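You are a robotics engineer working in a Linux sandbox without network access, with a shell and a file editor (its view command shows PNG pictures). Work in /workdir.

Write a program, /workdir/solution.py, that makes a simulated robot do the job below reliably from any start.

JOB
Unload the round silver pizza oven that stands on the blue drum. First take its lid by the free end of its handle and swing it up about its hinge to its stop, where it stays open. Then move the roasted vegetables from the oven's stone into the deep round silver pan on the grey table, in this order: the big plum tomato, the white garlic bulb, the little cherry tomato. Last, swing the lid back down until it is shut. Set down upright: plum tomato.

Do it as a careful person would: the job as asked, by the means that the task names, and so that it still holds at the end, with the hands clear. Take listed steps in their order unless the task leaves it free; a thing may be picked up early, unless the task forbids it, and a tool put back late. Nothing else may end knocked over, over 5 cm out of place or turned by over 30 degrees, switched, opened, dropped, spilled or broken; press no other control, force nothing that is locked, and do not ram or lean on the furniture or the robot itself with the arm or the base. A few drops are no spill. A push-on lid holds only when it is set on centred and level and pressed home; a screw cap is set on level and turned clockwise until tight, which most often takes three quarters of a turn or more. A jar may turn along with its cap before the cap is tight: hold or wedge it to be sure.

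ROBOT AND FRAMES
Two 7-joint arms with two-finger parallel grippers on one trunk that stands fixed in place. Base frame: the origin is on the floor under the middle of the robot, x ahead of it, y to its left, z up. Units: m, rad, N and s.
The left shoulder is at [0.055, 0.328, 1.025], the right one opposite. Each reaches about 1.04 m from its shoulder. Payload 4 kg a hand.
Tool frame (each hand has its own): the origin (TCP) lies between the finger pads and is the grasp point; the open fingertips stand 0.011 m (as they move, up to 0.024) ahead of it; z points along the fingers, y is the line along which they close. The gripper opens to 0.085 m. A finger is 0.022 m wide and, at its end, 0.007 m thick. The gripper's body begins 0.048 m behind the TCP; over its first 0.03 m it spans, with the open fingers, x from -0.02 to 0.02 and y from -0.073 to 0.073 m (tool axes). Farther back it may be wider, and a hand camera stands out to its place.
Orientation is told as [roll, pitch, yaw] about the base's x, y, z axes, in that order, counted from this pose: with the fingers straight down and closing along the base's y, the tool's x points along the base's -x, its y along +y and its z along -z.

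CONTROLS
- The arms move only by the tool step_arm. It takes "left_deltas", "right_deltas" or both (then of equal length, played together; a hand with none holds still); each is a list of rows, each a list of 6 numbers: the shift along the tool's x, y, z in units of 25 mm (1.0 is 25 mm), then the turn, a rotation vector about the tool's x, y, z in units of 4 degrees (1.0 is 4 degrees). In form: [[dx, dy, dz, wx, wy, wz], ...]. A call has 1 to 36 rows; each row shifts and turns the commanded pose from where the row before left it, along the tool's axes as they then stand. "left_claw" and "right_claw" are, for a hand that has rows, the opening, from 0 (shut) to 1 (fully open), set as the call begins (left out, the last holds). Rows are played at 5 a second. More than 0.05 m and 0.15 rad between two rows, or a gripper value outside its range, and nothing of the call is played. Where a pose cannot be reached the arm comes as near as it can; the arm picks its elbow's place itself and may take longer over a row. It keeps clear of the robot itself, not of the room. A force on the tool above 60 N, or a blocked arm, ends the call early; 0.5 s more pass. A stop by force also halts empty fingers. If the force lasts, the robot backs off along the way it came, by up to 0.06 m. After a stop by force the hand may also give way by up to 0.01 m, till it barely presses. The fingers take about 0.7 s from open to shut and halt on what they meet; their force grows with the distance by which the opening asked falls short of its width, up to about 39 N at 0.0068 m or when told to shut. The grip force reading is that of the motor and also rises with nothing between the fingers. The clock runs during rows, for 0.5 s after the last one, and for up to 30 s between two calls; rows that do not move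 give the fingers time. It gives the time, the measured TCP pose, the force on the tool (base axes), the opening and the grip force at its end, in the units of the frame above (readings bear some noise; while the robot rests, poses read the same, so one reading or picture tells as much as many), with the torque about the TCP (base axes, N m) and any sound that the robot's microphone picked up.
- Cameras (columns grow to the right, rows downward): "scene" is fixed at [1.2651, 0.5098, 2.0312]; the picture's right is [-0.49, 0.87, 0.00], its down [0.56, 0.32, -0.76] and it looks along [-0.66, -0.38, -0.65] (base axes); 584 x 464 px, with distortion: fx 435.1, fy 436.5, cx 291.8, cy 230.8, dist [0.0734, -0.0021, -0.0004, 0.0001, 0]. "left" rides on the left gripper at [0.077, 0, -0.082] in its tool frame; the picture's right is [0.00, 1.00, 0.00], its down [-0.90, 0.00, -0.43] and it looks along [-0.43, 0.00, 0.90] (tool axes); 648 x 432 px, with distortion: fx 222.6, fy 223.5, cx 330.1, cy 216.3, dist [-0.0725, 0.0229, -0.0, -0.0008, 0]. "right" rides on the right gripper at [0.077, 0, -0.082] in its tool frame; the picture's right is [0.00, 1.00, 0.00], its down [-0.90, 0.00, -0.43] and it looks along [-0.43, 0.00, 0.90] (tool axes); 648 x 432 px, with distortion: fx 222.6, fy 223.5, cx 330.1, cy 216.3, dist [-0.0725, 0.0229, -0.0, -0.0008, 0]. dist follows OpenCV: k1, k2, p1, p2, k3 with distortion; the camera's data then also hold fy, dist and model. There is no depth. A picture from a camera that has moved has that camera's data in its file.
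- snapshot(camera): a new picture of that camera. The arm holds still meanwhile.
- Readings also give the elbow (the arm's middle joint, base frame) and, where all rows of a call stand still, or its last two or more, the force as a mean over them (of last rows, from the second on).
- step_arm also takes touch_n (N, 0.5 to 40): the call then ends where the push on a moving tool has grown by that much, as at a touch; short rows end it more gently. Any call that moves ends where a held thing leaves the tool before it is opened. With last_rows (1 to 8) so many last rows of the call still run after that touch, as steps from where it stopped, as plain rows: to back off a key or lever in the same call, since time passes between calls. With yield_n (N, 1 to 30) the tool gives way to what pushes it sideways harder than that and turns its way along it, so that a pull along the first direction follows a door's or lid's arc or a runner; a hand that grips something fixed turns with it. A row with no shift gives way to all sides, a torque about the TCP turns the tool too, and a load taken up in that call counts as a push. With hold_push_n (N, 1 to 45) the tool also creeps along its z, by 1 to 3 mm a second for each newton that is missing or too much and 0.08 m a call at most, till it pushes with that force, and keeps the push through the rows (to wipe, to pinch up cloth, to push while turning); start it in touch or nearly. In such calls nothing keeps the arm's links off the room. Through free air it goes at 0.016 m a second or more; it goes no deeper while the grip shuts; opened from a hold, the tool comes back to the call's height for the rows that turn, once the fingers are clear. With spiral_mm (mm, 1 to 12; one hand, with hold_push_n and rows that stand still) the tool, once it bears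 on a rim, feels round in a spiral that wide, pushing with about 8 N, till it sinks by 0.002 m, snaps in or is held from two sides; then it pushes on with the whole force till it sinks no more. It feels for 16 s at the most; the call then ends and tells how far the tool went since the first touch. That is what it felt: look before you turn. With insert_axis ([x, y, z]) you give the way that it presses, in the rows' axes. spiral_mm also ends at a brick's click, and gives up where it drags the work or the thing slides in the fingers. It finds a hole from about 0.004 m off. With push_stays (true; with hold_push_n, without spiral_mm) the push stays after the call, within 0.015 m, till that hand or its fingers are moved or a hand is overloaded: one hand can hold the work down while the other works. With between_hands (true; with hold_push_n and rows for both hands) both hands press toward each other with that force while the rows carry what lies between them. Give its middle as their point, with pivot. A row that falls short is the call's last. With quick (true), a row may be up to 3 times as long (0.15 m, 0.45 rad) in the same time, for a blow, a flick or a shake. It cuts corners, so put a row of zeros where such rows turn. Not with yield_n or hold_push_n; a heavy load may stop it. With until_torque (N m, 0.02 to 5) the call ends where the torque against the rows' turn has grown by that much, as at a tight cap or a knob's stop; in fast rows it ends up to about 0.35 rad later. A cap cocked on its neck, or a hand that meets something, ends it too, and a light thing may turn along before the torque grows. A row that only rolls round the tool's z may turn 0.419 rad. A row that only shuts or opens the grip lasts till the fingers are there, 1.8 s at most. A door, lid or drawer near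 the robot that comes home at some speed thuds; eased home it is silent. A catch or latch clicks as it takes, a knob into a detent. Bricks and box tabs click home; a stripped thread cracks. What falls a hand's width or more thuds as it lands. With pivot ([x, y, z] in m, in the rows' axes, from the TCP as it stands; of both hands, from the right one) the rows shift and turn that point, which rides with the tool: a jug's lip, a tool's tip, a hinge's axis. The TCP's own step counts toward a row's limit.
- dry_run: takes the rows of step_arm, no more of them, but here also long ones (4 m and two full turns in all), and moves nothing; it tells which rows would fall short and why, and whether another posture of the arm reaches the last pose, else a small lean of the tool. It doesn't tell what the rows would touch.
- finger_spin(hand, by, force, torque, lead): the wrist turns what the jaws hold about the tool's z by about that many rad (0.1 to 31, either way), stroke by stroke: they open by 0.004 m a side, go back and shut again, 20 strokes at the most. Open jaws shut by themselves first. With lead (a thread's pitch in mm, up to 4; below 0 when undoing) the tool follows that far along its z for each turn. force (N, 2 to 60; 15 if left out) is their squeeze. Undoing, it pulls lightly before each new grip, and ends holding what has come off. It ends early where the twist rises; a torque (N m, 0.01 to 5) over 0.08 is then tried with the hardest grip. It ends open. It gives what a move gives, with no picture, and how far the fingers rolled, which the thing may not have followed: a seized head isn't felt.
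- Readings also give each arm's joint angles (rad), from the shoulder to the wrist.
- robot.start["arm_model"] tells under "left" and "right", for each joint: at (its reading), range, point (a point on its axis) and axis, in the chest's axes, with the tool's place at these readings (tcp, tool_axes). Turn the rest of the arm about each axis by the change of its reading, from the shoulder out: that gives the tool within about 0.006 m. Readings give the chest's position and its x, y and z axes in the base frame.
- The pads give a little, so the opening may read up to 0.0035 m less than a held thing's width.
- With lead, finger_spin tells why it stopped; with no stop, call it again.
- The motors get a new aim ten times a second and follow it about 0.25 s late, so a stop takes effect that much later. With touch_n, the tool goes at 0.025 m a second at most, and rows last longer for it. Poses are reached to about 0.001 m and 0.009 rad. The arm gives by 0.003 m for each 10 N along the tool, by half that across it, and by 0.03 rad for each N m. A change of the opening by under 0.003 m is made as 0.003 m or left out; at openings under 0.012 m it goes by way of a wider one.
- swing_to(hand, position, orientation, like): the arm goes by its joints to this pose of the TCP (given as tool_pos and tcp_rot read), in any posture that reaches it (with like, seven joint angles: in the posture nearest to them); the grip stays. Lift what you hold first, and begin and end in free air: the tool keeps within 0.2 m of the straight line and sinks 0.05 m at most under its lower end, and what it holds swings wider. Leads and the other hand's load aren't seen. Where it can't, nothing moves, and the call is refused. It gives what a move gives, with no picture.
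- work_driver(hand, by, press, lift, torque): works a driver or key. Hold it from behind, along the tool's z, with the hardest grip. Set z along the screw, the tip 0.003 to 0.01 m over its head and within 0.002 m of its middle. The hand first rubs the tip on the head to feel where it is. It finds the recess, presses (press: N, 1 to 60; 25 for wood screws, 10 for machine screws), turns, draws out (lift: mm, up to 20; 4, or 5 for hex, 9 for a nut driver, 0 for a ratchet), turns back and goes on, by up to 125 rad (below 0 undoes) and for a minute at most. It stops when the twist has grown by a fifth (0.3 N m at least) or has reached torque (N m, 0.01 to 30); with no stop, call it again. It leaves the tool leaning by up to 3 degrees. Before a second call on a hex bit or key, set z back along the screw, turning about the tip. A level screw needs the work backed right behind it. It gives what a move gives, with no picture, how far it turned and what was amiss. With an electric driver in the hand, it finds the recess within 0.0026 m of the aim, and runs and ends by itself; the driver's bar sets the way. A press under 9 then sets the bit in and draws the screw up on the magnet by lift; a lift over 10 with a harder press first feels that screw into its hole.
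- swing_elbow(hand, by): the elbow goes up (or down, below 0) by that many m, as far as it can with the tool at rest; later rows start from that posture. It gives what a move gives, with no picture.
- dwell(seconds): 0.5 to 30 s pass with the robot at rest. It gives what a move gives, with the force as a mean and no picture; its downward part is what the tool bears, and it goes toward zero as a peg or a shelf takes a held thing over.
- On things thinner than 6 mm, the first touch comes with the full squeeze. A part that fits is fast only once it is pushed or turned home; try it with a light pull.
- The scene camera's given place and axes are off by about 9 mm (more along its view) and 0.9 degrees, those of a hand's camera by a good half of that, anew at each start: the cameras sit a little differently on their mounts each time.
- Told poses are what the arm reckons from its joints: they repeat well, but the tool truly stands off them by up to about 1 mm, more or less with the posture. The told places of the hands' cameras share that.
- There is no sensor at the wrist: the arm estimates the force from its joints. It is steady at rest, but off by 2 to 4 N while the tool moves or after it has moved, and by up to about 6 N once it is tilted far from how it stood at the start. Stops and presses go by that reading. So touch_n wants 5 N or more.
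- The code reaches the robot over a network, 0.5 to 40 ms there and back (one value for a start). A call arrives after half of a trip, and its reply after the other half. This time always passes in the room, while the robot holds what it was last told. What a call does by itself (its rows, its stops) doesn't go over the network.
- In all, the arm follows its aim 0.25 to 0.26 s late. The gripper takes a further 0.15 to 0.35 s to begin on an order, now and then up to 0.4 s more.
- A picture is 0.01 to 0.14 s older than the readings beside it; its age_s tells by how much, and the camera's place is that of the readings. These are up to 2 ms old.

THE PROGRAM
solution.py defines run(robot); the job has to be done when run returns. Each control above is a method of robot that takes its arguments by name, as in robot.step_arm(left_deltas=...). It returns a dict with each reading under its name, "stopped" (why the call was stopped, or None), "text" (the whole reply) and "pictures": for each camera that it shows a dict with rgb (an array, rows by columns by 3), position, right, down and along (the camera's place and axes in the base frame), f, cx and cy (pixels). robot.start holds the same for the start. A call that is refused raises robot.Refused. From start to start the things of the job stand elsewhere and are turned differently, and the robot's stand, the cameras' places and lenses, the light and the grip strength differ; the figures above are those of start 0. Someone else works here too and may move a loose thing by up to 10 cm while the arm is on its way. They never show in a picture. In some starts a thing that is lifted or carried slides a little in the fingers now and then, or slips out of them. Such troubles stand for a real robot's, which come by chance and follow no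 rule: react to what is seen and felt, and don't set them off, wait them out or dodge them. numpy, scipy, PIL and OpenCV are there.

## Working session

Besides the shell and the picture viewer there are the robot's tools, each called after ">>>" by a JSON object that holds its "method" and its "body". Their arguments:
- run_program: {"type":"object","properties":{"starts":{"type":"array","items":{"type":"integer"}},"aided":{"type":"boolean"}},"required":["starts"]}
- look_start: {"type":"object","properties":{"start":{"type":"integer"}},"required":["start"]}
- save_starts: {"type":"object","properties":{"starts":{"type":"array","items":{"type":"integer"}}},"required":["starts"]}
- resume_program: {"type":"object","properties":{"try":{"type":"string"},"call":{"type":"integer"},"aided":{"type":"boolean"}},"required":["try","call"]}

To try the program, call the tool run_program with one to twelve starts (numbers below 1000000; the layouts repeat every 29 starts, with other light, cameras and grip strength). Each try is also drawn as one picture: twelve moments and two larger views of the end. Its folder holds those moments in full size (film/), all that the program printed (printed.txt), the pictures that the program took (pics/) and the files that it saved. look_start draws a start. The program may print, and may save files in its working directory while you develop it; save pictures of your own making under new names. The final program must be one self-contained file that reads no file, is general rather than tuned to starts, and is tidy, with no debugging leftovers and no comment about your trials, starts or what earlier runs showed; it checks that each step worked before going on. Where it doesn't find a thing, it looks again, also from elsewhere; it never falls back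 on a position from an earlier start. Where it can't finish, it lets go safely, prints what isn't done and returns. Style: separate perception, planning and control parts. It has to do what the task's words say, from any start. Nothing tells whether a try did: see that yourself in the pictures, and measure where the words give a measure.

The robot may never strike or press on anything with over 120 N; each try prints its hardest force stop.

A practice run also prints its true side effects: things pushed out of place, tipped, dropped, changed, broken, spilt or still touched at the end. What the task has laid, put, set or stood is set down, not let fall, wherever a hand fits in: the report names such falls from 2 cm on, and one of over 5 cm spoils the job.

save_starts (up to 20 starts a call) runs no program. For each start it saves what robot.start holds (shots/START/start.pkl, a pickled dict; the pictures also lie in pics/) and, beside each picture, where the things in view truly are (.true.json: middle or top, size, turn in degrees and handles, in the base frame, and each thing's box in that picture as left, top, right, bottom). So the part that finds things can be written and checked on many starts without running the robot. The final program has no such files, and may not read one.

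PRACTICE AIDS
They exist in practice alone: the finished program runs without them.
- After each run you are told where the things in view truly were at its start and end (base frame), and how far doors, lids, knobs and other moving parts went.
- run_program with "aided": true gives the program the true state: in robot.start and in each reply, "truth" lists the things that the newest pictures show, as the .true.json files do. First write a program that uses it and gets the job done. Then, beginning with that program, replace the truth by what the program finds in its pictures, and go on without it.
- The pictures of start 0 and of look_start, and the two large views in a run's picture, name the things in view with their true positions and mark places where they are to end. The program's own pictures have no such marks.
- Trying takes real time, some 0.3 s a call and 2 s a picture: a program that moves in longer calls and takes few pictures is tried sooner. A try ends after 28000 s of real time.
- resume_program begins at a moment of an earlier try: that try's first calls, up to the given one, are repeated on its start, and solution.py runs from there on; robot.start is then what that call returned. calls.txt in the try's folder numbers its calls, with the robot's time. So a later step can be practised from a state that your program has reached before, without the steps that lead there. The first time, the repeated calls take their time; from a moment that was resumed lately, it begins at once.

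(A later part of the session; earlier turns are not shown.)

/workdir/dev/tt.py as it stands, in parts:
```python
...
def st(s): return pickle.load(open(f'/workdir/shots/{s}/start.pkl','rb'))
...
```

View /workdir/runs/015_start3/film.png

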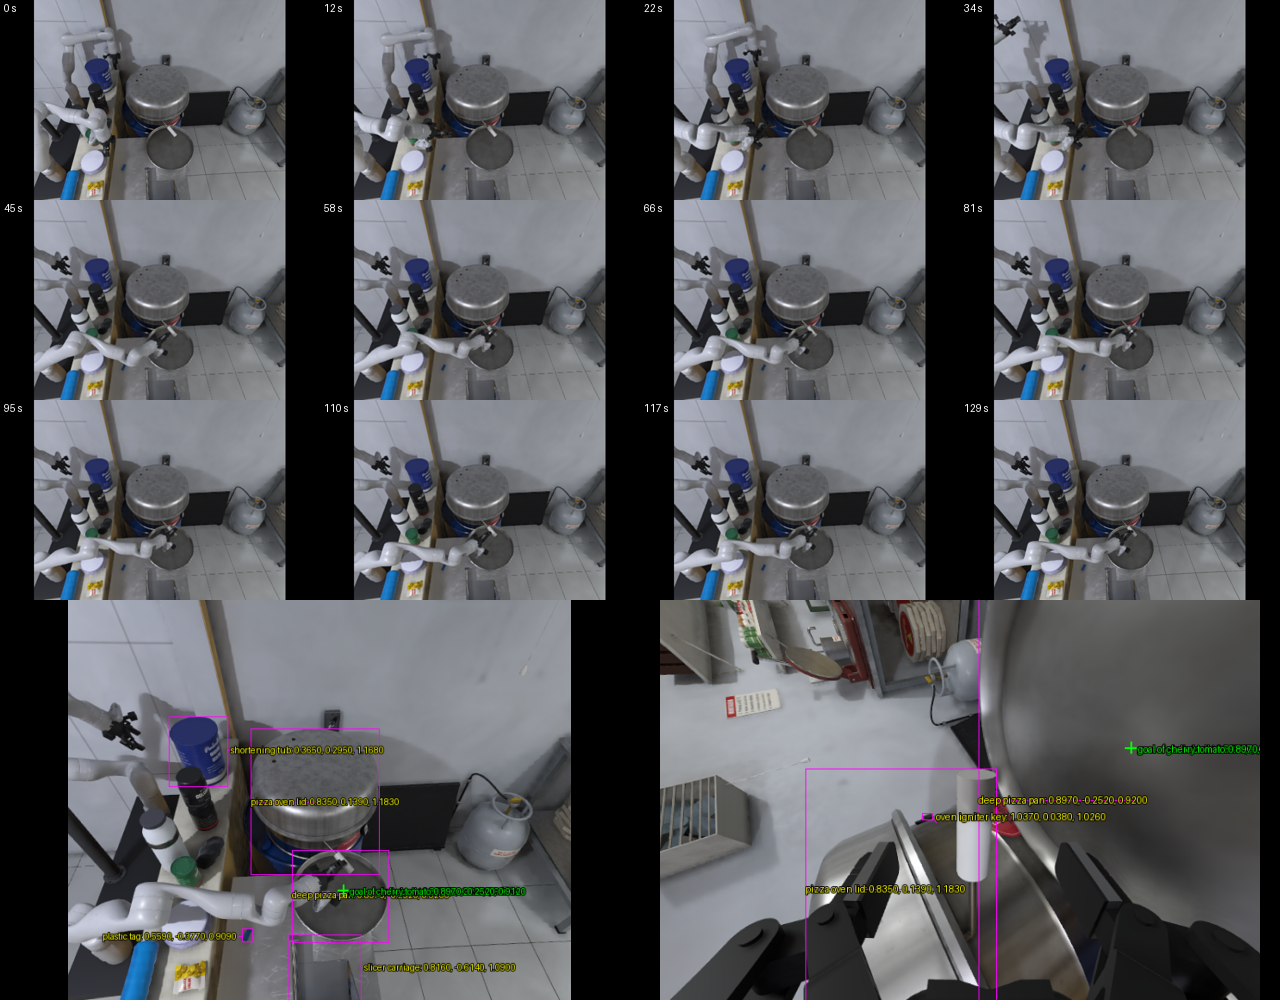

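```bash
cd /workdir; sed -n 18,26p runs/015_start3/calls.txt | cut -c1-600; cat > dev/e5.py <<'E'
import numpy as np
np.set_printoptions(precision=3, suppress=True, linewidth=200)
def run(robot):
    R=robot.start
    print({k:v for k,v in R.items() if k.startswith('right')})
    from scipy.spatial.transform import Rotation
    A=Rotation.from_euler('xyz',R['right_tcp_rot']).as_matrix()@np.diag([-1.,1,-1])
    up=np.array([0,0,1.])@A
    rows=[[*(up*0.6),0,0,0]]*4
    print(robot.dry_run(right_deltas=rows)['text'])
    r=robot.step_arm(right_deltas=[[*(up*0.2),0,0,0]]*2); print(r['text'])
    r=robot.step_arm(right_deltas=rows); print(r['text'])
E
cp dev/e5.py solution.py
```

```text
18 45.4 s step_arm
19 49.5 s step_arm
20 51.6 s step_arm
21 52.7 s dwell
22 54.5 s step_arm
23 57.8 s step_arm
24 59.7 s step_arm
25 61.2 s step_arm
26 61.2 s snapshot
```

>>> {"method": "resume_program", "body": {"try": "015_start3", "call": 21, "aided": true}}

```text
start 3: the program ran to its end; ended at 56 s after 3 calls; force stops 0; side effects: oven lid is still touched; picture: runs/016_start3/film.png
truly, at the start (base frame, m): pizza oven lid middle [0.835, 0.139, 1.183], turned to -0.0 degrees (shut 0.0, open 58.0); deep pizza pan middle [0.897, -0.252, 0.92], turned 139.0 degrees; round kitchen scale middle [0.398, -0.388, 1.07], turned 90.0 degrees; tall oregano tin middle [0.382, -0.238, 1.104], turned 110.0 degrees; shortening tub middle [0.365, 0.295, 1.168], turned 60.0 degrees; potato straws bag middle [0.433, -0.537, 1.061]; black padded pouch middle [0.431, -0.131, 1.067]; plastic tag middle [0.559, -0.377, 0.909], turned 65.0 degrees; white coffee thermos middle [0.321, -0.138, 1.175], turned 170.0 degrees; blue bag roll middle [0.305, -0.551, 1.079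], turned 91.0 degrees; thermos cap middle [0.318, -0.152, 1.296], turned 170.0 degrees; yeast jar middle [0.398, 0.018, 1.115], turned 150.0 degrees; annatto jar middle [0.398, 0.018, 1.246], turned 60.0 degrees; slicer carriage middle [0.816, -0.614, 1.09], slid to 0.0 (shut 0.0, open 0.13)
truly, at the end (base frame, m): pizza oven lid middle [0.835, 0.139, 1.183], turned to -0.0 degrees (shut 0.0, open 58.0); deep pizza pan middle [0.897, -0.252, 0.92], turned 139.0 degrees; oven igniter key middle [1.037, 0.038, 1.026], slid to -0.0 (shut 0.0, open 0.003); shortening tub middle [0.365, 0.295, 1.168], turned 60.0 degrees; plastic tag middle [0.559, -0.377, 0.909], turned 65.0 degrees; slicer carriage middle [0.816, -0.614, 1.09], slid to 0.0 (shut 0.0, open 0.13)
truly, parts that move: pizza oven lid turns from 0 (shut) to 58 (open) degrees: -0 at the start, -0 to -0 on the way, -0 at the end; slicer carriage slides from 0 (shut) to 130 (open) mm: 0 at the start, 0 to 0 on the way, 0 at the end; oven igniter key slides from 0 (shut) to 3 (open) mm: -0 at the start, -0 to -0 on the way, -0 at the end
{'right_tool_pos': [0.9258, -0.199, 1.0263], 'right_tcp_rot': [-1.121, -0.23, 2.19], 'right_contact_force': [-0.5, -0.7, -0.3], 'right_mean force': [-0.82, -0.88, -0.36], 'right_wrist_torque': [0.08, -0.01, 0.3], 'right_finger_gap': 0.0264, 'right_grasp_force': 27.1, 'right_joint angles': [-0.056, 1.016, 0.086, 0.845, -1.311, 0.806, -0.271], 'right_elbow': [0.4169, -0.355, 1.2459]}
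every row is in reach
time: 53.9
left_tool_pos: [0.1095, 0.3672, 1.1857]
left_tcp_rot: [-0.171, 0.527, -2.846]
left_contact_force: [0.8, 1.0, 1.3]
left_wrist_torque: [-0.11, 0.32, -0.2]
left_finger_gap: 0.0852
left_grasp_force: 0.0
left_joint angles: [-0.56, -0.983, -0.014, 1.901, 0.03, 1.674, 0.218]
left_elbow: [-0.239, 0.149, 1.2582]
right_tool_pos: [0.9258, -0.199, 1.0263]
right_tcp_rot: [-1.117, -0.232, 2.19]
right_contact_force: [-1.5, -0.5, -5.8]
right_wrist_torque: [0.18, -0.11, 0.1]
right_finger_gap: 0.0264
right_grasp_force: 27.0
right_joint angles: [-0.054, 1.016, 0.089, 0.841, -1.304, 0.81, -0.281]
right_elbow: [0.4169, -0.355, 1.2459]
right joints allow a turn about the tool's z of: [2.793, -3.491]
chest position: [0.0002, 0.0, 1.0249]
chest axes: [[1.0, 0.0, -0.0002], [0.0, 1.0, 0.0], [0.0002, 0.0, 1.0]]
time: 55.8
left_tool_pos: [0.1094, 0.3672, 1.1857]
left_tcp_rot: [-0.171, 0.527, -2.846]
left_contact_force: [0.1, 0.8, 1.2]
left_wrist_torque: [-0.13, 0.18, -0.22]
left_finger_gap: 0.0852
left_grasp_force: 0.1
left_joint angles: [-0.56, -0.983, -0.014, 1.901, 0.03, 1.674, 0.218]
left_elbow: [-0.239, 0.149, 1.2582]
right_tool_pos: [0.9266, -0.1988, 1.0257]
right_tcp_rot: [-1.063, -0.249, 2.191]
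right_contact_force: [-3.6, 1.2, -1.0]
right_wrist_torque: [-0.49, -0.48, -0.04]
right_finger_gap: 0.0268
right_grasp_force: 26.7
right_joint angles: [-0.045, 1.038, 0.124, 0.747, -1.213, 0.873, -0.422]
right_elbow: [0.422, -0.3519, 1.2381]
right joints allow a turn about the tool's z of: [2.618, -3.665]
chest position: [0.0001, 0.0, 1.0249]
chest axes: [[1.0, 0.0, -0.0001], [0.0, 1.0, 0.0001], [0.0001, -0.0001, 1.0]]
stops so far: 1
stopped in row 4 (right hand): the arm was blocked (hand on something outside); the commanded pose is now the measured one
```

```bash
cd /workdir; for s in 9 0 26 1 7; do echo == $s; awk '/PLAN to swing the lid/{c++} c==1' runs/015_start$s/printed.txt | head -34 | cut -c1-200 | grep -v swing\  | sed -n '1,12p;20,30p'; done
```

```text
== 9
14 snap left ['work_handle', 'swing_lid', 'run']
15 step_arm left 1  p [0.479 0.115 1.075] lag [-0.324  0.969  0.039] F [-0.5  1.  -2.3] gap 0.0664 0.1 t 39.1  
16 step_arm left 17  p [0.549 0.124 1.027] lag [-0.153 -0.408 -0.186] F [-0.8 -0.3 -1.2] gap 0.0664 0.1 t 43.0  
17 step_arm left 3 0.0 p [0.548 0.123 1.027] lag [0.047 0.592 0.014] F [-1.1 -2.9 -1.4] gap 0.0267 39.5 t 44.9  
19 step_arm left 4  p [0.547 0.123 1.083] lag [-0.222  0.213  5.011] F [  0.4  -4.1 -11.6] gap 0.0267 39.6 t 47.2  
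20 step_arm left 4  p [0.552 0.123 1.145] lag [-0.569 -0.427  3.955] F [  1.1  -1.7 -11.6] gap 0.0267 39.8 t 48.5  
21 step_arm left 4  p [0.564 0.122 1.208] lag [-2.04  -0.921  1.523] F [  3.4  -1.3 -11.5] gap 0.0267 40.3 t 49.8  
22 step_arm left 4  p [0.581 0.121 1.264] lag [-2.223 -1.388  4.269] F [  5.4  -0.4 -12. ] gap 0.0267 40.1 t 51.1  
23 step_arm left 4  p [0.604 0.118 1.32 ] lag [-2.184 -1.779  4.299] F [  3.6  -0.2 -12.8] gap 0.0267 39.6 t 52.4  
24 step_arm left 4  p [0.634 0.114 1.373] lag [-3.938 -2.147  5.028] F [  6.9   1.  -14.1] gap 0.0267 39.4 t 53.7  
25 step_arm left 4  p [0.669 0.11  1.422] lag [-4.462 -2.491  6.723] F [  7.3   1.3 -12.9] gap 0.0267 40.0 t 55.2  
26 step_arm left 4  p [0.709 0.105 1.467] lag [-5.852 -2.898  8.655] F [  7.8   1.5 -13.9] gap 0.0267 39.5 t 56.5  
34 step_arm left 2  p [0.786 0.095 1.533] lag [11.866 -5.571 23.6  ] F [-24.5   7.3 -16.2] gap 0.0267 39.7 t 64.5  
35 step_arm left 2  p [0.786 0.095 1.533] lag [14.27  -6.009 25.062] F [-27.1   7.7 -16.1] gap 0.0267 40.2 t 65.3  
36 step_arm left 2  p [0.786 0.095 1.534] lag [16.836 -6.062 26.286] F [-29.9   8.3 -15.2] gap 0.0267 39.6 t 66.2  
37 step_arm left 2  p [0.786 0.095 1.534] lag [19.081 -5.986 27.784] F [ -7.4   2.5 -14.1] gap 0.0267 39.5 t 67.5 stopped in row 2 (left hand): the arm was blocked (hand on something outside); the com
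38 step_arm left 1  p [0.786 0.095 1.535] lag [-0.5 -0.2 -0.2] F [ -7.1   2.8 -13.6] gap 0.0267 39.9 t 68.2  
39 step_arm left 3 0.7764705882352941 p [0.786 0.095 1.535] lag [-0.4 -0.2 -0.4] F [-0.4  0.9  0.3] gap 0.0667 0.0 t 70.7  
40 step_arm left 5  p [0.707 0.12  1.542] lag [-1.426  0.04   2.086] F [ 0.4  0.  -1.3] gap 0.0667 0.1 t 72.3  
41 snap left ['swing_lid', 'run', 'run']
44 step_arm left 3 1.0 p [0.491 0.245 1.236] lag [ 214.574 -124.66   307.286] F [-0.6  0.5 -1.2] gap 0.0853 0.0 t 78.8  
PLAN to have a look left 0.03 1.0 z [ 0.265  0.064 -0.962] 0.5s
45 snap left ['look_at', 'locate_pan', 'run']
== 0
14 snap right ['work_handle', 'swing_lid', 'run']
15 step_arm right 1  p [0.5   0.1   1.066] lag [ 0.261 -0.002  0.416] F [-3.6 -3.4  0.5] gap 0.0664 0.0 t 38.6  
16 step_arm right 18  p [0.575 0.1   1.027] lag [-0.124 -0.281  0.114] F [-3.7 -3.3  1.5] gap 0.0664 0.1 t 42.7  
17 step_arm right 3 0.0 p [0.575 0.1   1.026] lag [-0.024 -0.481  0.314] F [-3.7 -2.2  2.4] gap 0.0264 38.3 t 44.6  
19 step_arm right 4  p [0.573 0.101 1.087] lag [ 0.823 -0.316  0.911] F [-1.8 -5.  -8.2] gap 0.0264 38.8 t 46.9  
20 step_arm right 4  p [0.576 0.097 1.148] lag [ 1.474 -0.036  0.955] F [-6.9 -5.6 -9.3] gap 0.0264 39.1 t 48.3  
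21 step_arm right 4  p [0.581 0.088 1.209] lag [1.902 0.045 0.212] F [-5.7 -4.6 -9.4] gap 0.0264 38.6 t 49.6  
22 step_arm right 4  p [0.591 0.074 1.268] lag [ 2.3    0.499 -0.435] F [-7.2 -6.4 -6.9] gap 0.0264 38.2 t 50.9  
23 step_arm right 4  p [0.604 0.056 1.324] lag [2.448 0.057 0.188] F [-7.1 -5.6 -9.4] gap 0.0264 39.1 t 52.2  
24 step_arm right 4  p [0.621 0.034 1.379] lag [ 2.144 -0.693  0.091] F [-6.3 -5.7 -7.8] gap 0.0264 38.3 t 53.5  
25 step_arm right 4  p [0.641 0.007 1.43 ] lag [ 1.593 -0.978 -0.469] F [-3.7 -4.4 -7.9] gap 0.0264 38.6 t 54.8  
26 step_arm right 4  p [ 0.664 -0.024  1.477] lag [ 1.521 -1.588 -0.3  ] F [-3.9 -3.8 -5.6] gap 0.0264 38.5 t 56.1  
34 step_arm right 2  p [ 0.72  -0.096  1.56 ] lag [ 1.541 -4.312 -0.084] F [-7.1 -0.2 -9.9] gap 0.0264 39.0 t 64.0  
35 step_arm right 2  p [ 0.72  -0.096  1.56 ] lag [ 0.   0.  -0.1] F [-6.1 -5.2 -9.6] gap 0.0264 39.4 t 64.9  
36 step_arm right 3 0.7764705882352941 p [ 0.72  -0.096  1.56 ] lag [-0.2 -0.1  0.1] F [-3.4 -2.2  0.4] gap 0.066 0.1 t 67.8  
37 step_arm right 5  p [ 0.64  -0.121  1.573] lag [ 0.401 -2.191 -1.539] F [-2.5 -3.2  0.7] gap 0.066 0.1 t 69.4  
38 snap right ['swing_lid', 'run', 'run']
40 step_arm right 3 1.0 p [0.462 0.081 1.23 ] lag [ 178.801 -203.691  340.961] F [-1.7 -1.   0.9] gap 0.0852 0.1 t 73.7  
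PLAN to have a look right 0.03 1.0 z [ 0.527  0.509 -0.68 ] 0.5s
41 snap right ['look_at', 'locate_pan', 'run']
43 step_arm right 3 1.0 p [ 0.485 -0.177  1.254] lag [155.301  53.509 317.061] F [-3.1 -1.2  1.2] gap 0.0852 0.0 t 77.7  
PLAN to have a look right 0.03 1.0 z [ 0.64  -0.132 -0.757] 0.5s
44 snap right ['look_at', 'locate', 'deliver']
== 26
18 snap right ['work_handle', 'swing_lid', 'run']
19 step_arm right 1  p [ 0.466 -0.331  1.085] lag [ 0.097 -0.151  0.672] F [ 0.8  0.8 -0.5] gap 0.0663 0.2 t 44.8  
20 step_arm right 17  p [ 0.513 -0.371  1.026] lag [-0.308 -0.147  1.014] F [ 0.5 -0.8 -1.2] gap 0.0663 0.0 t 48.7  
21 step_arm right 3 0.0 p [ 0.513 -0.371  1.027] lag [-0.308 -0.147  0.214] F [ 1.7 -0.8 -0.6] gap 0.0265 22.5 t 50.4  
23 step_arm right 4  p [ 0.513 -0.37   1.085] lag [ 0.013 -0.378  2.411] F [ 3.8  0.2 -9.5] gap 0.0265 23.2 t 52.7  
24 step_arm right 4  p [ 0.511 -0.374  1.147] lag [ 0.673 -0.831  1.755] F [ 2.3  3.4 -9.1] gap 0.0265 22.9 t 54.0  
25 step_arm right 4  p [ 0.509 -0.384  1.209] lag [ 1.479 -0.96   0.423] F [ 1.2  3.4 -7.6] gap 0.0265 23.2 t 55.3  
26 step_arm right 4  p [ 0.506 -0.4    1.267] lag [ 2.247 -1.455  1.198] F [-5.1  3.6 -6.9] gap 0.0265 22.2 t 56.6  
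27 step_arm right 4  p [ 0.502 -0.423  1.324] lag [ 2.733 -1.032  0.18 ] F [-6.3  5.9 -5.8] gap 0.0265 23.0 t 58.0  
28 step_arm right 4  p [ 0.498 -0.451  1.379] lag [ 3.044 -1.281  0.218] F [-6.7  5.2 -4.4] gap 0.0265 23.0 t 59.3  
29 step_arm right 4  p [ 0.494 -0.484  1.43 ] lag [ 2.288 -0.933  0.12 ] F [-5.5  5.4 -3.8] gap 0.0265 22.7 t 60.6  
30 step_arm right 4  p [ 0.488 -0.523  1.478] lag [ 1.968 -0.263 -0.437] F [-4.1  5.2 -3.1] gap 0.0265 23.0 t 61.9  
38 step_arm right 2  p [ 0.477 -0.613  1.56 ] lag [ 0.342 -2.336  1.316] F [-2.7  6.7 -4.9] gap 0.0265 22.5 t 69.8  
39 step_arm right 2  p [ 0.477 -0.613  1.56 ] lag [-0.096 -4.741  3.077] F [ -5.   10.3 -11.8] gap 0.0265 22.9 t 70.7  
40 step_arm right 2  p [ 0.477 -0.613  1.56 ] lag [0. 0. 0.] F [-0.1  4.3 -2.5] gap 0.0265 22.9 t 71.6  
41 step_arm right 3 0.7764705882352941 p [ 0.477 -0.613  1.56 ] lag [0. 0. 0.] F [1.4 0.9 2.1] gap 0.0663 0.1 t 74.0  
42 step_arm right 5  p [ 0.399 -0.595  1.586] lag [0.077 1.351 1.031] F [ 1.1  1.  -0.4] gap 0.066 0.1 t 75.5  
43 snap right ['swing_lid', 'run', 'run']
47 step_arm right 3 1.0 p [ 0.426 -0.371  1.242] lag [ -27.023 -222.649  345.331] F [ 1.7  0.1 -1.4] gap 0.0853 0.0 t 83.9  
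PLAN to have a look right 0.05 1.0 z [ 0.657  0.185 -0.731] 0.5s
48 snap right ['look_at', 'locate_pan', 'run']
50 step_arm right 3 1.0 p [ 0.251 -0.598  1.224] lag [147.577   4.151 363.631] F [-0.6 -0.4 -1.2] gap 0.0853 0.1 t 87.5  
== 1
14 snap right ['work_handle', 'swing_lid', 'run']
15 step_arm right 1  p [0.456 0.151 1.075] lag [-1.093  0.187  0.503] F [-1.4 -1.5  0.8] gap 0.0664 0.0 t 40.0  
16 step_arm right 17  p [0.525 0.149 1.028] lag [-0.324  0.419 -0.786] F [-0.7 -0.5  0.8] gap 0.0659 0.1 t 43.9  
17 step_arm right 3 0.0 p [0.524 0.149 1.028] lag [ 0.776  0.819 -1.186] F [ 0.4 -1.7 -0.8] gap 0.0265 29.8 t 46.0  
19 step_arm right 4  p [0.523 0.15  1.087] lag [1.423 1.184 0.411] F [ 0.3 -2.7 -5.9] gap 0.0265 30.0 t 48.4  
20 step_arm right 4  p [0.525 0.146 1.15 ] lag [ 2.19   1.712 -1.145] F [-3.9 -5.1 -8.2] gap 0.0265 29.9 t 49.7  
21 step_arm right 4  p [0.53  0.136 1.21 ] lag [ 2.846  2.254 -0.988] F [-4.6 -5.2 -6.2] gap 0.0269 29.6 t 51.1  
22 step_arm right 4  p [0.54  0.122 1.269] lag [ 3.386  2.732 -0.837] F [-2.7 -4.2 -9.4] gap 0.0269 29.5 t 52.4  
23 step_arm right 4  p [0.553 0.104 1.325] lag [ 3.862  3.186 -1.002] F [-4.6 -6.3 -6. ] gap 0.0269 30.1 t 53.8  
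24 step_arm right 4  p [0.57  0.081 1.38 ] lag [ 3.976  3.335 -1.495] F [-4.1 -4.7 -8.5] gap 0.0269 29.9 t 55.1  
25 step_arm right 4  p [0.59  0.053 1.431] lag [ 3.882  3.182 -1.85 ] F [-4.  -5.5 -8.1] gap 0.0269 29.9 t 56.5  
26 step_arm right 4  p [0.613 0.023 1.479] lag [ 3.873  2.853 -1.936] F [-2.8 -3.4 -6.2] gap 0.0269 30.1 t 57.9  
34 step_arm right 2  p [ 0.667 -0.049  1.56 ] lag [ 6.118 -0.629  0.484] F [ -9.2   0.3 -12.1] gap 0.0269 29.6 t 65.9  
35 step_arm right 2  p [ 0.667 -0.049  1.56 ] lag [0. 0. 0.] F [ -0.2   2.  -10.6] gap 0.0269 29.0 t 66.9  
36 step_arm right 3 0.7764705882352941 p [ 0.663 -0.049  1.561] lag [ 3.3  0.2 -1.7] F [ 0.2 -2.3  1.7] gap 0.0664 0.0 t 68.6  
37 step_arm right 5  p [ 0.587 -0.084  1.575] lag [ 0.786 -0.074 -0.435] F [-2.3 -0.7  1.1] gap 0.0664 0.1 t 70.3  
38 snap right ['swing_lid', 'run', 'run']
40 step_arm right 3 1.0 p [0.475 0.108 1.219] lag [ 111.986 -192.274  355.365] F [2.3 0.5 0.8] gap 0.0853 0.0 t 74.5  
PLAN to have a look right 0.03 1.0 z [ 0.414  0.584 -0.699] 0.5s
41 snap right ['look_at', 'locate_pan', 'run']
43 step_arm right 3 1.0 p [ 0.509 -0.153  1.204] lag [ 78.386  68.826 370.965] F [-1.   1.9  1.9] gap 0.0853 0.1 t 78.8  
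PLAN to have a look right 0.04 1.0 z [ 0.537 -0.192 -0.822] 0.5s
44 snap right ['look_at', 'locate', 'deliver']
== 7
15 snap right ['work_handle', 'swing_lid', 'run']
16 step_arm right 1  p [0.451 0.034 1.065] lag [-0.198  0.246 -0.119] F [1.3 0.1 0.3] gap 0.0665 0.0 t 35.1  
17 step_arm right 17  p [0.525 0.05  1.027] lag [ 0.176  0.019 -0.086] F [ 0.6 -0.6  0.5] gap 0.0665 0.0 t 39.0  
18 step_arm right 3 0.0 p [0.525 0.05  1.026] lag [-0.124 -0.381  0.414] F [ 1.3 -1.8  0.5] gap 0.0262 38.0 t 41.7  
20 step_arm right 4  p [0.524 0.051 1.089] lag [ 0.523 -0.016 -1.289] F [  0.   -2.7 -10.4] gap 0.0262 38.0 t 44.0  
21 step_arm right 4  p [0.526 0.047 1.15 ] lag [ 1.19   0.112 -0.745] F [  0.8  -2.2 -10.2] gap 0.0262 37.7 t 45.3  
22 step_arm right 4  p [0.532 0.038 1.21 ] lag [ 1.449  0.34  -1.177] F [ -3.5  -2.8 -10.1] gap 0.0262 37.8 t 46.6  
23 step_arm right 4  p [0.541 0.025 1.269] lag [ 2.13   0.946 -1.604] F [-2.9 -5.5 -9.6] gap 0.0262 38.1 t 48.1  
24 step_arm right 4  p [0.555 0.006 1.326] lag [ 2.481  0.847 -1.405] F [-3.9 -4.9 -9. ] gap 0.0262 38.1 t 49.4  
25 step_arm right 4  p [ 0.572 -0.016  1.38 ] lag [ 2.383  0.266 -1.497] F [ -1.5  -2.6 -11.5] gap 0.0262 38.3 t 50.7  
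26 step_arm right 4  p [ 0.592 -0.043  1.432] lag [ 2.137  0.21  -2.158] F [-1.7 -3.2 -9.1] gap 0.0262 37.3 t 52.0  
27 step_arm right 4  p [ 0.615 -0.073  1.479] lag [ 2.064 -0.525 -2.39 ] F [-0.6 -1.1 -4. ] gap 0.0262 38.0 t 53.3  
35 step_arm right 2  p [ 0.671 -0.145  1.561] lag [ 2.659 -3.4   -0.437] F [-4.7  2.5 -6.1] gap 0.0262 37.7 t 61.1  
36 step_arm right 2  p [ 0.671 -0.145  1.561] lag [ 4.12  -5.339  1.324] F [-7.6  4.2 -9.7] gap 0.0262 37.8 t 62.0  
37 step_arm right 2  p [ 0.671 -0.145  1.561] lag [ 0.  -0.1  0. ] F [-1.7  1.5 -5.7] gap 0.0262 37.5 t 63.0  
38 step_arm right 3 0.7764705882352941 p [ 0.67  -0.144  1.56 ] lag [ 0.3 -0.2  0.5] F [ 1.6 -0.1 -2.4] gap 0.0661 0.0 t 65.8  
39 step_arm right 5  p [ 0.594 -0.179  1.569] lag [-0.654 -0.321 -0.486] F [ 2.8 -0.9 -1.2] gap 0.0661 0.1 t 67.3  
40 snap right ['swing_lid', 'run', 'run']
42 step_arm right 3 1.0 p [ 0.38  -0.018  1.26 ] lag [ 213.346 -162.021  308.514] F [ 0.7 -0.2 -1. ] gap 0.0851 0.0 t 71.6  
PLAN to have a look right 0.03 1.0 z [ 0.497  0.579 -0.646] 0.6s
43 snap right ['look_at', 'locate_pan', 'run']
45 step_arm right 3 1.0 p [ 0.459 -0.26   1.234] lag [134.546  80.279 334.214] F [2.9 0.4 0.1] gap 0.0851 0.0 t 75.5  
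PLAN to have a look right 0.02 1.0 z [ 0.649 -0.059 -0.759] 0.5s
```

```bash
cd /workdir; cat > dev/e5.py <<'E'
import numpy as np
np.set_printoptions(precision=3, suppress=True, linewidth=200)
def run(robot):
    R=robot.start
    from scipy.spatial.transform import Rotation
    A=Rotation.from_euler('xyz',R['right_tcp_rot']).as_matrix()@np.diag([-1.,1,-1])
    up=np.array([0,0,1.])@A
    for i in range(22):
        r=robot.step_arm(right_deltas=[[*(up*0.06),0,0,0]]*2)
        print(3*(i+1),r['right_tool_pos'],r['right_tcp_rot'],r['right_contact_force'],r['right_wrist_torque'],r['right_joint angles'],r['stopped'])
        if i%6==5:
            r=robot.dwell(seconds=3); print('dwell',r['right_tool_pos'],r['right_contact_force'])
E
cp dev/e5.py solution.py
```

```text
(no output)
```

>>> {"method": "resume_program", "body": {"try": "015_start3", "call": 21, "aided": true}}

```text
start 3: the program ran to its end; ended at 85 s after 25 calls; force stops 0; side effects: oven lid is still touched; picture: runs/017_start3/film.png
truly, at the start (base frame, m): pizza oven lid middle [0.835, 0.139, 1.183], turned to -0.0 degrees (shut 0.0, open 58.0); deep pizza pan middle [0.897, -0.252, 0.92], turned 139.0 degrees; round kitchen scale middle [0.398, -0.388, 1.07], turned 90.0 degrees; tall oregano tin middle [0.382, -0.238, 1.104], turned 110.0 degrees; shortening tub middle [0.365, 0.295, 1.168], turned 60.0 degrees; potato straws bag middle [0.433, -0.537, 1.061]; black padded pouch middle [0.431, -0.131, 1.067]; plastic tag middle [0.559, -0.377, 0.909], turned 65.0 degrees; white coffee thermos middle [0.321, -0.138, 1.175], turned 170.0 degrees; blue bag roll middle [0.305, -0.551, 1.079], turned 91.0 degrees; thermos cap middle [0.318, -0.152, 1.296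], turned 170.0 degrees; yeast jar middle [0.398, 0.018, 1.115], turned 150.0 degrees; annatto jar middle [0.398, 0.018, 1.246], turned 60.0 degrees; slicer carriage middle [0.816, -0.614, 1.09], slid to 0.0 (shut 0.0, open 0.13)
truly, at the end (base frame, m): pizza oven lid middle [0.835, 0.139, 1.183], turned to -0.0 degrees (shut 0.0, open 58.0); deep pizza pan middle [0.897, -0.252, 0.92], turned 139.0 degrees; oven igniter key middle [1.037, 0.038, 1.026], slid to -0.0 (shut 0.0, open 0.003); shortening tub middle [0.365, 0.295, 1.168], turned 60.0 degrees; plastic tag middle [0.559, -0.377, 0.909], turned 65.0 degrees; slicer carriage middle [0.816, -0.614, 1.09], slid to 0.0 (shut 0.0, open 0.13)
truly, parts that move: pizza oven lid turns from 0 (shut) to 58 (open) degrees: -0 at the start, -0 to -0 on the way, -0 at the end; slicer carriage slides from 0 (shut) to 130 (open) mm: 0 at the start, 0 to 0 on the way, 0 at the end; oven igniter key slides from 0 (shut) to 3 (open) mm: -0 at the start, -0 to -0 on the way, -0 at the end
, -0.9, -4.6] [-0.05, -0.22, 0.08] [-0.051, 1.023, 0.105, 0.81, -1.278, 0.833, -0.326] None
27 [0.926, -0.1989, 1.0261] [-1.098, -0.235, 2.193] [-0.9, -0.5, -1.2] [0.05, -0.13, 0.14] [-0.051, 1.023, 0.101, 0.808, -1.271, 0.833, -0.33] stopped in row 2 (right hand): the arm was blocked (hand on something outside); the commanded pose is now the measured one
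30 [0.926, -0.1988, 1.0261] [-1.096, -0.236, 2.192] [-1.5, -0.8, -2.0] [0.16, -0.14, 0.2] [-0.051, 1.023, 0.103, 0.806, -1.269, 0.834, -0.333] None
33 [0.926, -0.1988, 1.0261] [-1.093, -0.236, 2.192] [-2.5, -1.0, -1.1] [0.06, 0.35, 0.19] [-0.049, 1.025, 0.106, 0.803, -1.265, 0.836, -0.34] None
36 [0.9261, -0.1988, 1.0261] [-1.091, -0.237, 2.192] [-1.8, -0.9, -1.0] [-0.05, 0.38, 0.37] [-0.049, 1.026, 0.108, 0.798, -1.26, 0.84, -0.347] None
dwell [0.9261, -0.1988, 1.0261] [-0.9, -0.4, -2.0]
39 [0.9261, -0.1988, 1.026] [-1.087, -0.238, 2.192] [-5.5, -1.3, -0.8] [0.03, 0.34, 0.32] [-0.049, 1.028, 0.112, 0.789, -1.255, 0.845, -0.356] None
42 [0.9261, -0.1988, 1.026] [-1.084, -0.239, 2.194] [-3.9, -1.2, -0.9] [-0.08, 0.33, 0.58] [-0.047, 1.03, 0.115, 0.784, -1.25, 0.85, -0.367] None
45 [0.9262, -0.1988, 1.026] [-1.08, -0.239, 2.194] [-3.4, -0.3, -2.2] [-0.13, -0.24, 0.23] [-0.047, 1.031, 0.117, 0.778, -1.246, 0.853, -0.374] None
48 [0.9262, -0.1988, 1.026] [-1.079, -0.241, 2.194] [-4.5, -0.5, -2.1] [-0.1, -0.27, 0.07] [-0.047, 1.031, 0.12, 0.773, -1.241, 0.859, -0.38] None
51 [0.9262, -0.1987, 1.0259] [-1.075, -0.243, 2.194] [-5.1, -1.3, -0.8] [-0.09, 0.23, 0.52] [-0.045, 1.033, 0.122, 0.766, -1.237, 0.862, -0.387] None
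54 [0.9262, -0.1987, 1.0259] [-1.073, -0.243, 2.194] [-4.3, -0.6, -2.3] [-0.18, -0.29, 0.29] [-0.045, 1.035, 0.124, 0.761, -1.234, 0.866, -0.394] None
dwell [0.9263, -0.1987, 1.0259] [-5.4, -0.6, -2.2]
57 [0.9263, -0.1986, 1.0259] [-1.071, -0.241, 2.198] [-2.6, -0.6, 0.0] [0.11, 0.0, 0.03] [-0.047, 1.037, 0.12, 0.757, -1.225, 0.867, -0.396] stopped in row 2 (right hand): the arm was blocked (hand on something outside); the commanded pose is now the measured one
60 [0.9263, -0.1986, 1.0258] [-1.07, -0.239, 2.197] [-2.2, -0.8, -1.4] [0.08, 0.37, 0.21] [-0.047, 1.037, 0.122, 0.756, -1.223, 0.869, -0.4] None
63 [0.9263, -0.1986, 1.0258] [-1.066, -0.239, 2.197] [-1.0, -0.7, -1.4] [-0.08, 0.4, 0.48] [-0.045, 1.038, 0.124, 0.75, -1.218, 0.873, -0.407] None
66 [0.9263, -0.1986, 1.0258] [-1.063, -0.241, 2.198] [-3.9, -1.3, -1.2] [-0.1, 0.24, 0.67] [-0.045, 1.04, 0.127, 0.744, -1.215, 0.878, -0.415] None
```

View /workdir/runs/015_start9/film.png

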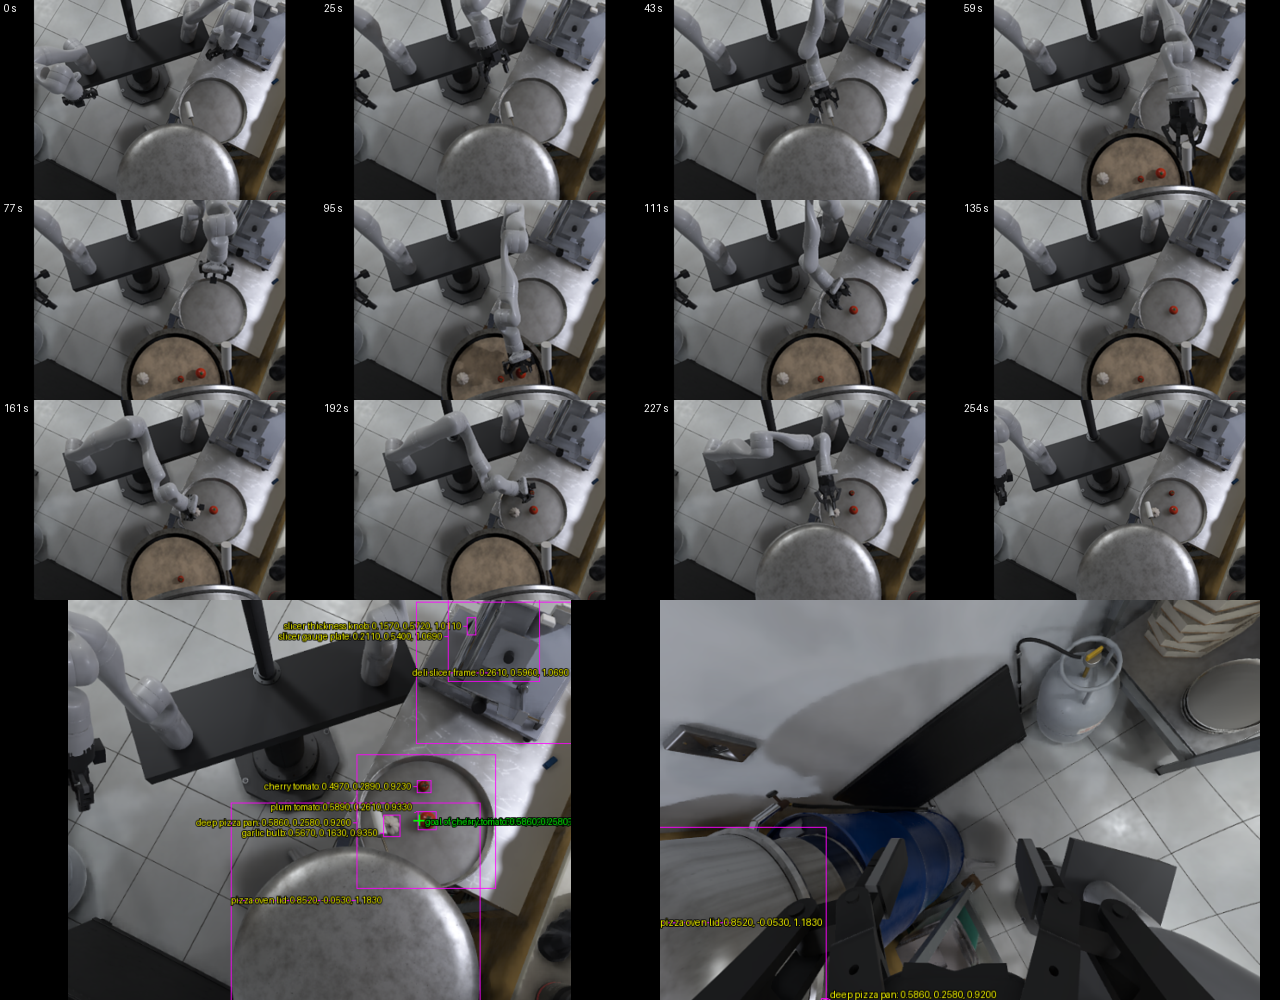

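```bash
cd /workdir; head -12 runs/017_start3/printed.txt; cd dev; python3 - <<'E'
from tt import *
S=st(3); m=S['arm_model']['right']
for k,v in m.items(): print(k,v)
print(S['text'][:3000] if 'text' in S else S.keys())
E
```

```text
3 [0.9258, -0.199, 1.0263] [-1.119, -0.231, 2.19] [-0.5, -0.6, -2.7] [0.05, 0.53, 0.14] [-0.056, 1.014, 0.087, 0.845, -1.311, 0.806, -0.272] None
6 [0.9258, -0.199, 1.0263] [-1.119, -0.231, 2.19] [-1.7, -0.6, -4.1] [0.13, 0.47, -0.01] [-0.054, 1.014, 0.087, 0.843, -1.307, 0.808, -0.276] None
9 [0.9258, -0.199, 1.0263] [-1.115, -0.232, 2.19] [-1.5, -0.6, -4.1] [0.03, -0.03, 0.35] [-0.054, 1.016, 0.091, 0.84, -1.304, 0.812, -0.284] None
12 [0.9258, -0.199, 1.0263] [-1.112, -0.234, 2.189] [-1.2, -0.3, -4.7] [0.02, -0.13, 0.25] [-0.054, 1.018, 0.093, 0.834, -1.299, 0.815, -0.291] None
15 [0.9259, -0.199, 1.0262] [-1.11, -0.234, 2.19] [-4.7, -0.9, -5.0] [0.03, -0.17, 0.13] [-0.052, 1.019, 0.096, 0.827, -1.293, 0.819, -0.3] None
18 [0.9259, -0.1989, 1.0262] [-1.105, -0.236, 2.19] [-5.6, -1.6, -3.4] [0.02, 0.37, 0.21] [-0.052, 1.021, 0.099, 0.822, -1.288, 0.824, -0.311] None
dwell [0.9259, -0.1989, 1.0262] [-4.5, -1.5, -3.4]
21 [0.926, -0.1989, 1.0262] [-1.103, -0.237, 2.192] [-3.9, -0.7, -4.7] [-0.08, -0.18, 0.2] [-0.051, 1.023, 0.103, 0.815, -1.283, 0.829, -0.319] None
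24 [0.926, -0.1989, 1.0261] [-1.1, -0.237, 2.191] [-5.1, -0.9, -4.6] [-0.05, -0.22, 0.08] [-0.051, 1.023, 0.105, 0.81, -1.278, 0.833, -0.326] None
27 [0.926, -0.1989, 1.0261] [-1.098, -0.235, 2.193] [-0.9, -0.5, -1.2] [0.05, -0.13, 0.14] [-0.051, 1.023, 0.101, 0.808, -1.271, 0.833, -0.33] stopped in row 2 (right hand): the arm was blocked (hand on something outside); the commanded pose is now the measured one
30 [0.926, -0.1988, 1.0261] [-1.096, -0.236, 2.192] [-1.5, -0.8, -2.0] [0.16, -0.14, 0.2] [-0.051, 1.023, 0.103, 0.806, -1.269, 0.834, -0.333] None
33 [0.926, -0.1988, 1.0261] [-1.093, -0.236, 2.192] [-2.5, -1.0, -1.1] [0.06, 0.35, 0.19] [-0.049, 1.025, 0.106, 0.803, -1.265, 0.836, -0.34] None
at [0.5496, 0.36181, 0.87912, 1.25332, -0.27716, 1.64689, -2.86705]
range [[-3.05433, 3.05433], [-2.19911, 2.19911], [-3.05433, 3.05433], [0.03491, 2.53073], [-3.05433, 3.05433], [-2.04204, 2.04204], [-3.05433, 3.05433]]
point [[0.06, -0.33, -0.1284], [0.0628, -0.3346, 0.0], [0.1296, -0.3011, 0.1968], [0.1949, -0.2563, 0.3918], [0.3968, -0.3068, 0.4062], [0.4985, -0.3352, 0.4144], [0.4988, -0.3351, 0.2469]]
axis [[0.0, 0.0, 1.0], [-0.5224, 0.8527, 0.0], [-0.3019, -0.1849, -0.9352], [0.281, 0.9202, -0.2726], [-0.9597, 0.2701, -0.0775], [0.2709, 0.9626, 0.0002], [-0.0014, 0.0002, 1.0]]
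slides [False, False, False, False, False, False, False]
tcp [0.499, -0.3351, 0.1049]
tool_axes [[-1.0, -0.0002, -0.0014], [-0.0002, 1.0, -0.0002], [0.0014, -0.0002, -1.0]]
time: 0.0
left_tool_pos: [0.4723, 0.486, 1.1301]
left_tcp_rot: [0.0, -0.002, 0.0]
left_contact_force: [0.0, 0.0, 0.0]
left_wrist_torque: [0.0, 0.0, 0.0]
left_finger_gap: 0.0852
left_grasp_force: 0.0
left_joint angles: [-0.826, 0.389, -0.747, 1.204, -2.88, -1.641, 0.134]
left_elbow: [0.161, 0.4489, 1.4158]
right_tool_pos: [0.4989, -0.3352, 1.1298]
right_tcp_rot: [0.0, -0.002, 0.0]
right_contact_force: [0.0, 0.0, 0.0]
right_wrist_torque: [0.0, 0.0, 0.0]
right_finger_gap: 0.0852
right_grasp_force: 0.1
right_joint angles: [0.55, 0.361, 0.88, 1.253, -0.278, 1.648, -2.868]
right_elbow: [0.1949, -0.256, 1.4171]
chest position: [0.0001, 0.0, 1.0249]
chest axes: [[1.0, 0.0, 0.0], [0.0, 1.0, 0.0], [0.0, 0.0, 1.0]]
```

```bash
cd /workdir; sed -n 15,46p runs/015_start9/printed.txt | cut -c1-170; grep -n -A14 'PLAN to swing the lid' runs/015_start9/printed.txt | tail -15 | cut -c1-170; ls runs/015_start9/pics | head -60 | tr '\n' ' '
```

```text
PLAN to swing the lid left 1.92 0.55 z [ 0.82   0.087 -0.566] 5.4s
14 snap left ['work_handle', 'swing_lid', 'run']
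15 step_arm left 1  p [0.479 0.115 1.075] lag [-0.324  0.969  0.039] F [-0.5  1.  -2.3] gap 0.0664 0.1 t 39.1  
16 step_arm left 17  p [0.549 0.124 1.027] lag [-0.153 -0.408 -0.186] F [-0.8 -0.3 -1.2] gap 0.0664 0.1 t 43.0  
17 step_arm left 3 0.0 p [0.548 0.123 1.027] lag [0.047 0.592 0.014] F [-1.1 -2.9 -1.4] gap 0.0267 39.5 t 44.9  
19 step_arm left 4  p [0.547 0.123 1.083] lag [-0.222  0.213  5.011] F [  0.4  -4.1 -11.6] gap 0.0267 39.6 t 47.2  
20 step_arm left 4  p [0.552 0.123 1.145] lag [-0.569 -0.427  3.955] F [  1.1  -1.7 -11.6] gap 0.0267 39.8 t 48.5  
21 step_arm left 4  p [0.564 0.122 1.208] lag [-2.04  -0.921  1.523] F [  3.4  -1.3 -11.5] gap 0.0267 40.3 t 49.8  
22 step_arm left 4  p [0.581 0.121 1.264] lag [-2.223 -1.388  4.269] F [  5.4  -0.4 -12. ] gap 0.0267 40.1 t 51.1  
23 step_arm left 4  p [0.604 0.118 1.32 ] lag [-2.184 -1.779  4.299] F [  3.6  -0.2 -12.8] gap 0.0267 39.6 t 52.4  
24 step_arm left 4  p [0.634 0.114 1.373] lag [-3.938 -2.147  5.028] F [  6.9   1.  -14.1] gap 0.0267 39.4 t 53.7  
25 step_arm left 4  p [0.669 0.11  1.422] lag [-4.462 -2.491  6.723] F [  7.3   1.3 -12.9] gap 0.0267 40.0 t 55.2  
26 step_arm left 4  p [0.709 0.105 1.467] lag [-5.852 -2.898  8.655] F [  7.8   1.5 -13.9] gap 0.0267 39.5 t 56.5  
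27 step_arm left 4  p [0.755 0.099 1.509] lag [-8.211 -2.823  9.64 ] F [  8.5  -0.3 -11.8] gap 0.0267 39.4 t 57.9  
28 step_arm left 3  p [0.786 0.095 1.532] lag [-3.852 -3.878 15.652] F [ -1.4   3.8 -15.7] gap 0.0267 40.0 t 59.0  
29 step_arm left 2  p [0.786 0.095 1.532] lag [-0.897 -4.032 16.587] F [ -4.9   3.6 -16.9] gap 0.0267 39.5 t 59.9  
30 step_arm left 2  p [0.786 0.095 1.532] lag [ 1.667 -4.24  17.725] F [-10.8   5.  -17.2] gap 0.0267 39.6 t 60.8  
31 step_arm left 2  p [0.786 0.095 1.532] lag [ 4.304 -4.565 19.044] F [-15.8   4.9 -17.7] gap 0.0267 39.7 t 61.7  
32 step_arm left 2  p [0.786 0.095 1.533] lag [ 6.882 -4.799 20.441] F [-17.9   5.3 -17.6] gap 0.0267 40.1 t 62.6  
33 step_arm left 2  p [0.786 0.095 1.533] lag [ 9.47  -5.135 21.827] F [-22.1   5.6 -17.1] gap 0.0267 39.4 t 63.5  
34 step_arm left 2  p [0.786 0.095 1.533] lag [11.866 -5.571 23.6  ] F [-24.5   7.3 -16.2] gap 0.0267 39.7 t 64.5  
35 step_arm left 2  p [0.786 0.095 1.533] lag [14.27  -6.009 25.062] F [-27.1   7.7 -16.1] gap 0.0267 40.2 t 65.3  
36 step_arm left 2  p [0.786 0.095 1.534] lag [16.836 -6.062 26.286] F [-29.9   8.3 -15.2] gap 0.0267 39.6 t 66.2  
37 step_arm left 2  p [0.786 0.095 1.534] lag [19.081 -5.986 27.784] F [ -7.4   2.5 -14.1] gap 0.0267 39.5 t 67.5 stopped in row 2 (left hand): the arm was blocked (hand 
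38 step_arm left 1  p [0.786 0.095 1.535] lag [-0.5 -0.2 -0.2] F [ -7.1   2.8 -13.6] gap 0.0267 39.9 t 68.2  
39 step_arm left 3 0.7764705882352941 p [0.786 0.095 1.535] lag [-0.4 -0.2 -0.4] F [-0.4  0.9  0.3] gap 0.0667 0.0 t 70.7  
40 step_arm left 5  p [0.707 0.12  1.542] lag [-1.426  0.04   2.086] F [ 0.4  0.  -1.3] gap 0.0667 0.1 t 72.3  
41 snap left ['swing_lid', 'run', 'run']
42 swing left dev 0.007 t 75.1 
43 swing left dev 0.01 t 77.3 
44 step_arm left 3 1.0 p [0.491 0.245 1.236] lag [ 214.574 -124.66   307.286] F [-0.6  0.5 -1.2] gap 0.0853 0.0 t 78.8  
PLAN to have a look left 0.03 1.0 z [ 0.265  0.064 -0.962] 0.5s
128:PLAN to swing the lid right 2.12 0.55 z [0.854 0.213 0.475] 2.8s
129-116 snap right ['work_handle', 'swing_lid', 'run']
130-117 step_arm right 1  p [0.718 0.071 1.519] lag [-0.143  0.027 -0.157] F [ 2.8 -4.4 -0.4] gap 0.0661 0.0 t 208.4  
131-118 step_arm right 17  p [0.79  0.09  1.559] lag [-0.193 -0.357  0.155] F [ 2.3 -4.7 -1.1] gap 0.0661 0.1 t 212.3  
132-119 step_arm right 3 0.0 p [0.79  0.09  1.559] lag [ 0.007 -0.457 -0.045] F [ 2.2 -4.5 -0.9] gap 0.0264 39.2 t 214.0  
133-121 step_arm right 4  p [0.744 0.097 1.52 ] lag [-0.237 -0.573  0.257] F [ 4.  -4.2 -0.6] gap 0.0264 39.1 t 216.4  
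134-122 step_arm right 4  p [0.7   0.103 1.476] lag [ 0.532 -1.17   1.675] F [ 1.4 -3.7 -1. ] gap 0.0264 39.9 t 217.7  
135-123 step_arm right 4  p [0.662 0.109 1.428] lag [-0.05  -1.303  2.255] F [ 2.9 -1.  -0.7] gap 0.0264 39.5 t 219.0  
136-124 step_arm right 4  p [0.63  0.114 1.377] lag [-1.391 -1.532  1.981] F [ 4.9 -0.9  0.6] gap 0.0264 40.1 t 220.4  
137-125 step_arm right 4  p [0.603 0.117 1.323] lag [-2.251 -0.802  1.677] F [5.2 0.2 1.6] gap 0.0267 39.9 t 221.7  
138-126 step_arm right 4  p [0.58  0.12  1.265] lag [-1.544 -1.055  2.396] F [ 1.2 -3.3 -0.4] gap 0.0267 40.1 t 223.0  
139-127 step_arm right 4  p [0.564 0.123 1.208] lag [-1.839 -1.323  1.121] F [4.4 0.1 0.1] gap 0.0267 39.9 t 224.3  
140-128 step_arm right 4  p [0.554 0.124 1.147] lag [-2.368 -1.129  2.354] F [ 4.4  1.1 -0.6] gap 0.0267 39.7 t 225.6  
141-129 step_arm right 4  p [0.552 0.124 1.084] lag [-4.621 -0.789  3.51 ] F [ 7.   2.6 -0.8] gap 0.0267 40.5 t 227.2  
142-130 step_arm right 3  p [0.554 0.124 1.046] lag [-6.025 -0.572 -4.523] F [9.8 2.3 1.3] gap 0.0267 39.5 t 228.2  
000_left.json 000_left.png 000_right.json 000_right.png 000_scene.json 000_scene.png 006_left.json 006_left.png 019_left.json 019_left.png 052_left.json 052_left.png 057_left.json 057_left.png 061_left.json 061_left.png 065_left.json 065_left.png 073_left.json 073_left.png 075_left.json 075_left.png 078_left.json 078_left.png 083_left.json 083_left.png 099_right.json 099_right.png 107_right.json 107_right.png 109_right.json 109_right.png 112_right.json 112_right.png 116_right.json 116_right.png 121_right.json 121_right.png 128_right.json 128_right.png 130_right.json 130_right.png 132_right.json 132_right.png 137_right.json 137_right.png 144_right.json 144_right.png 180_right.json 180_right.png 
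```

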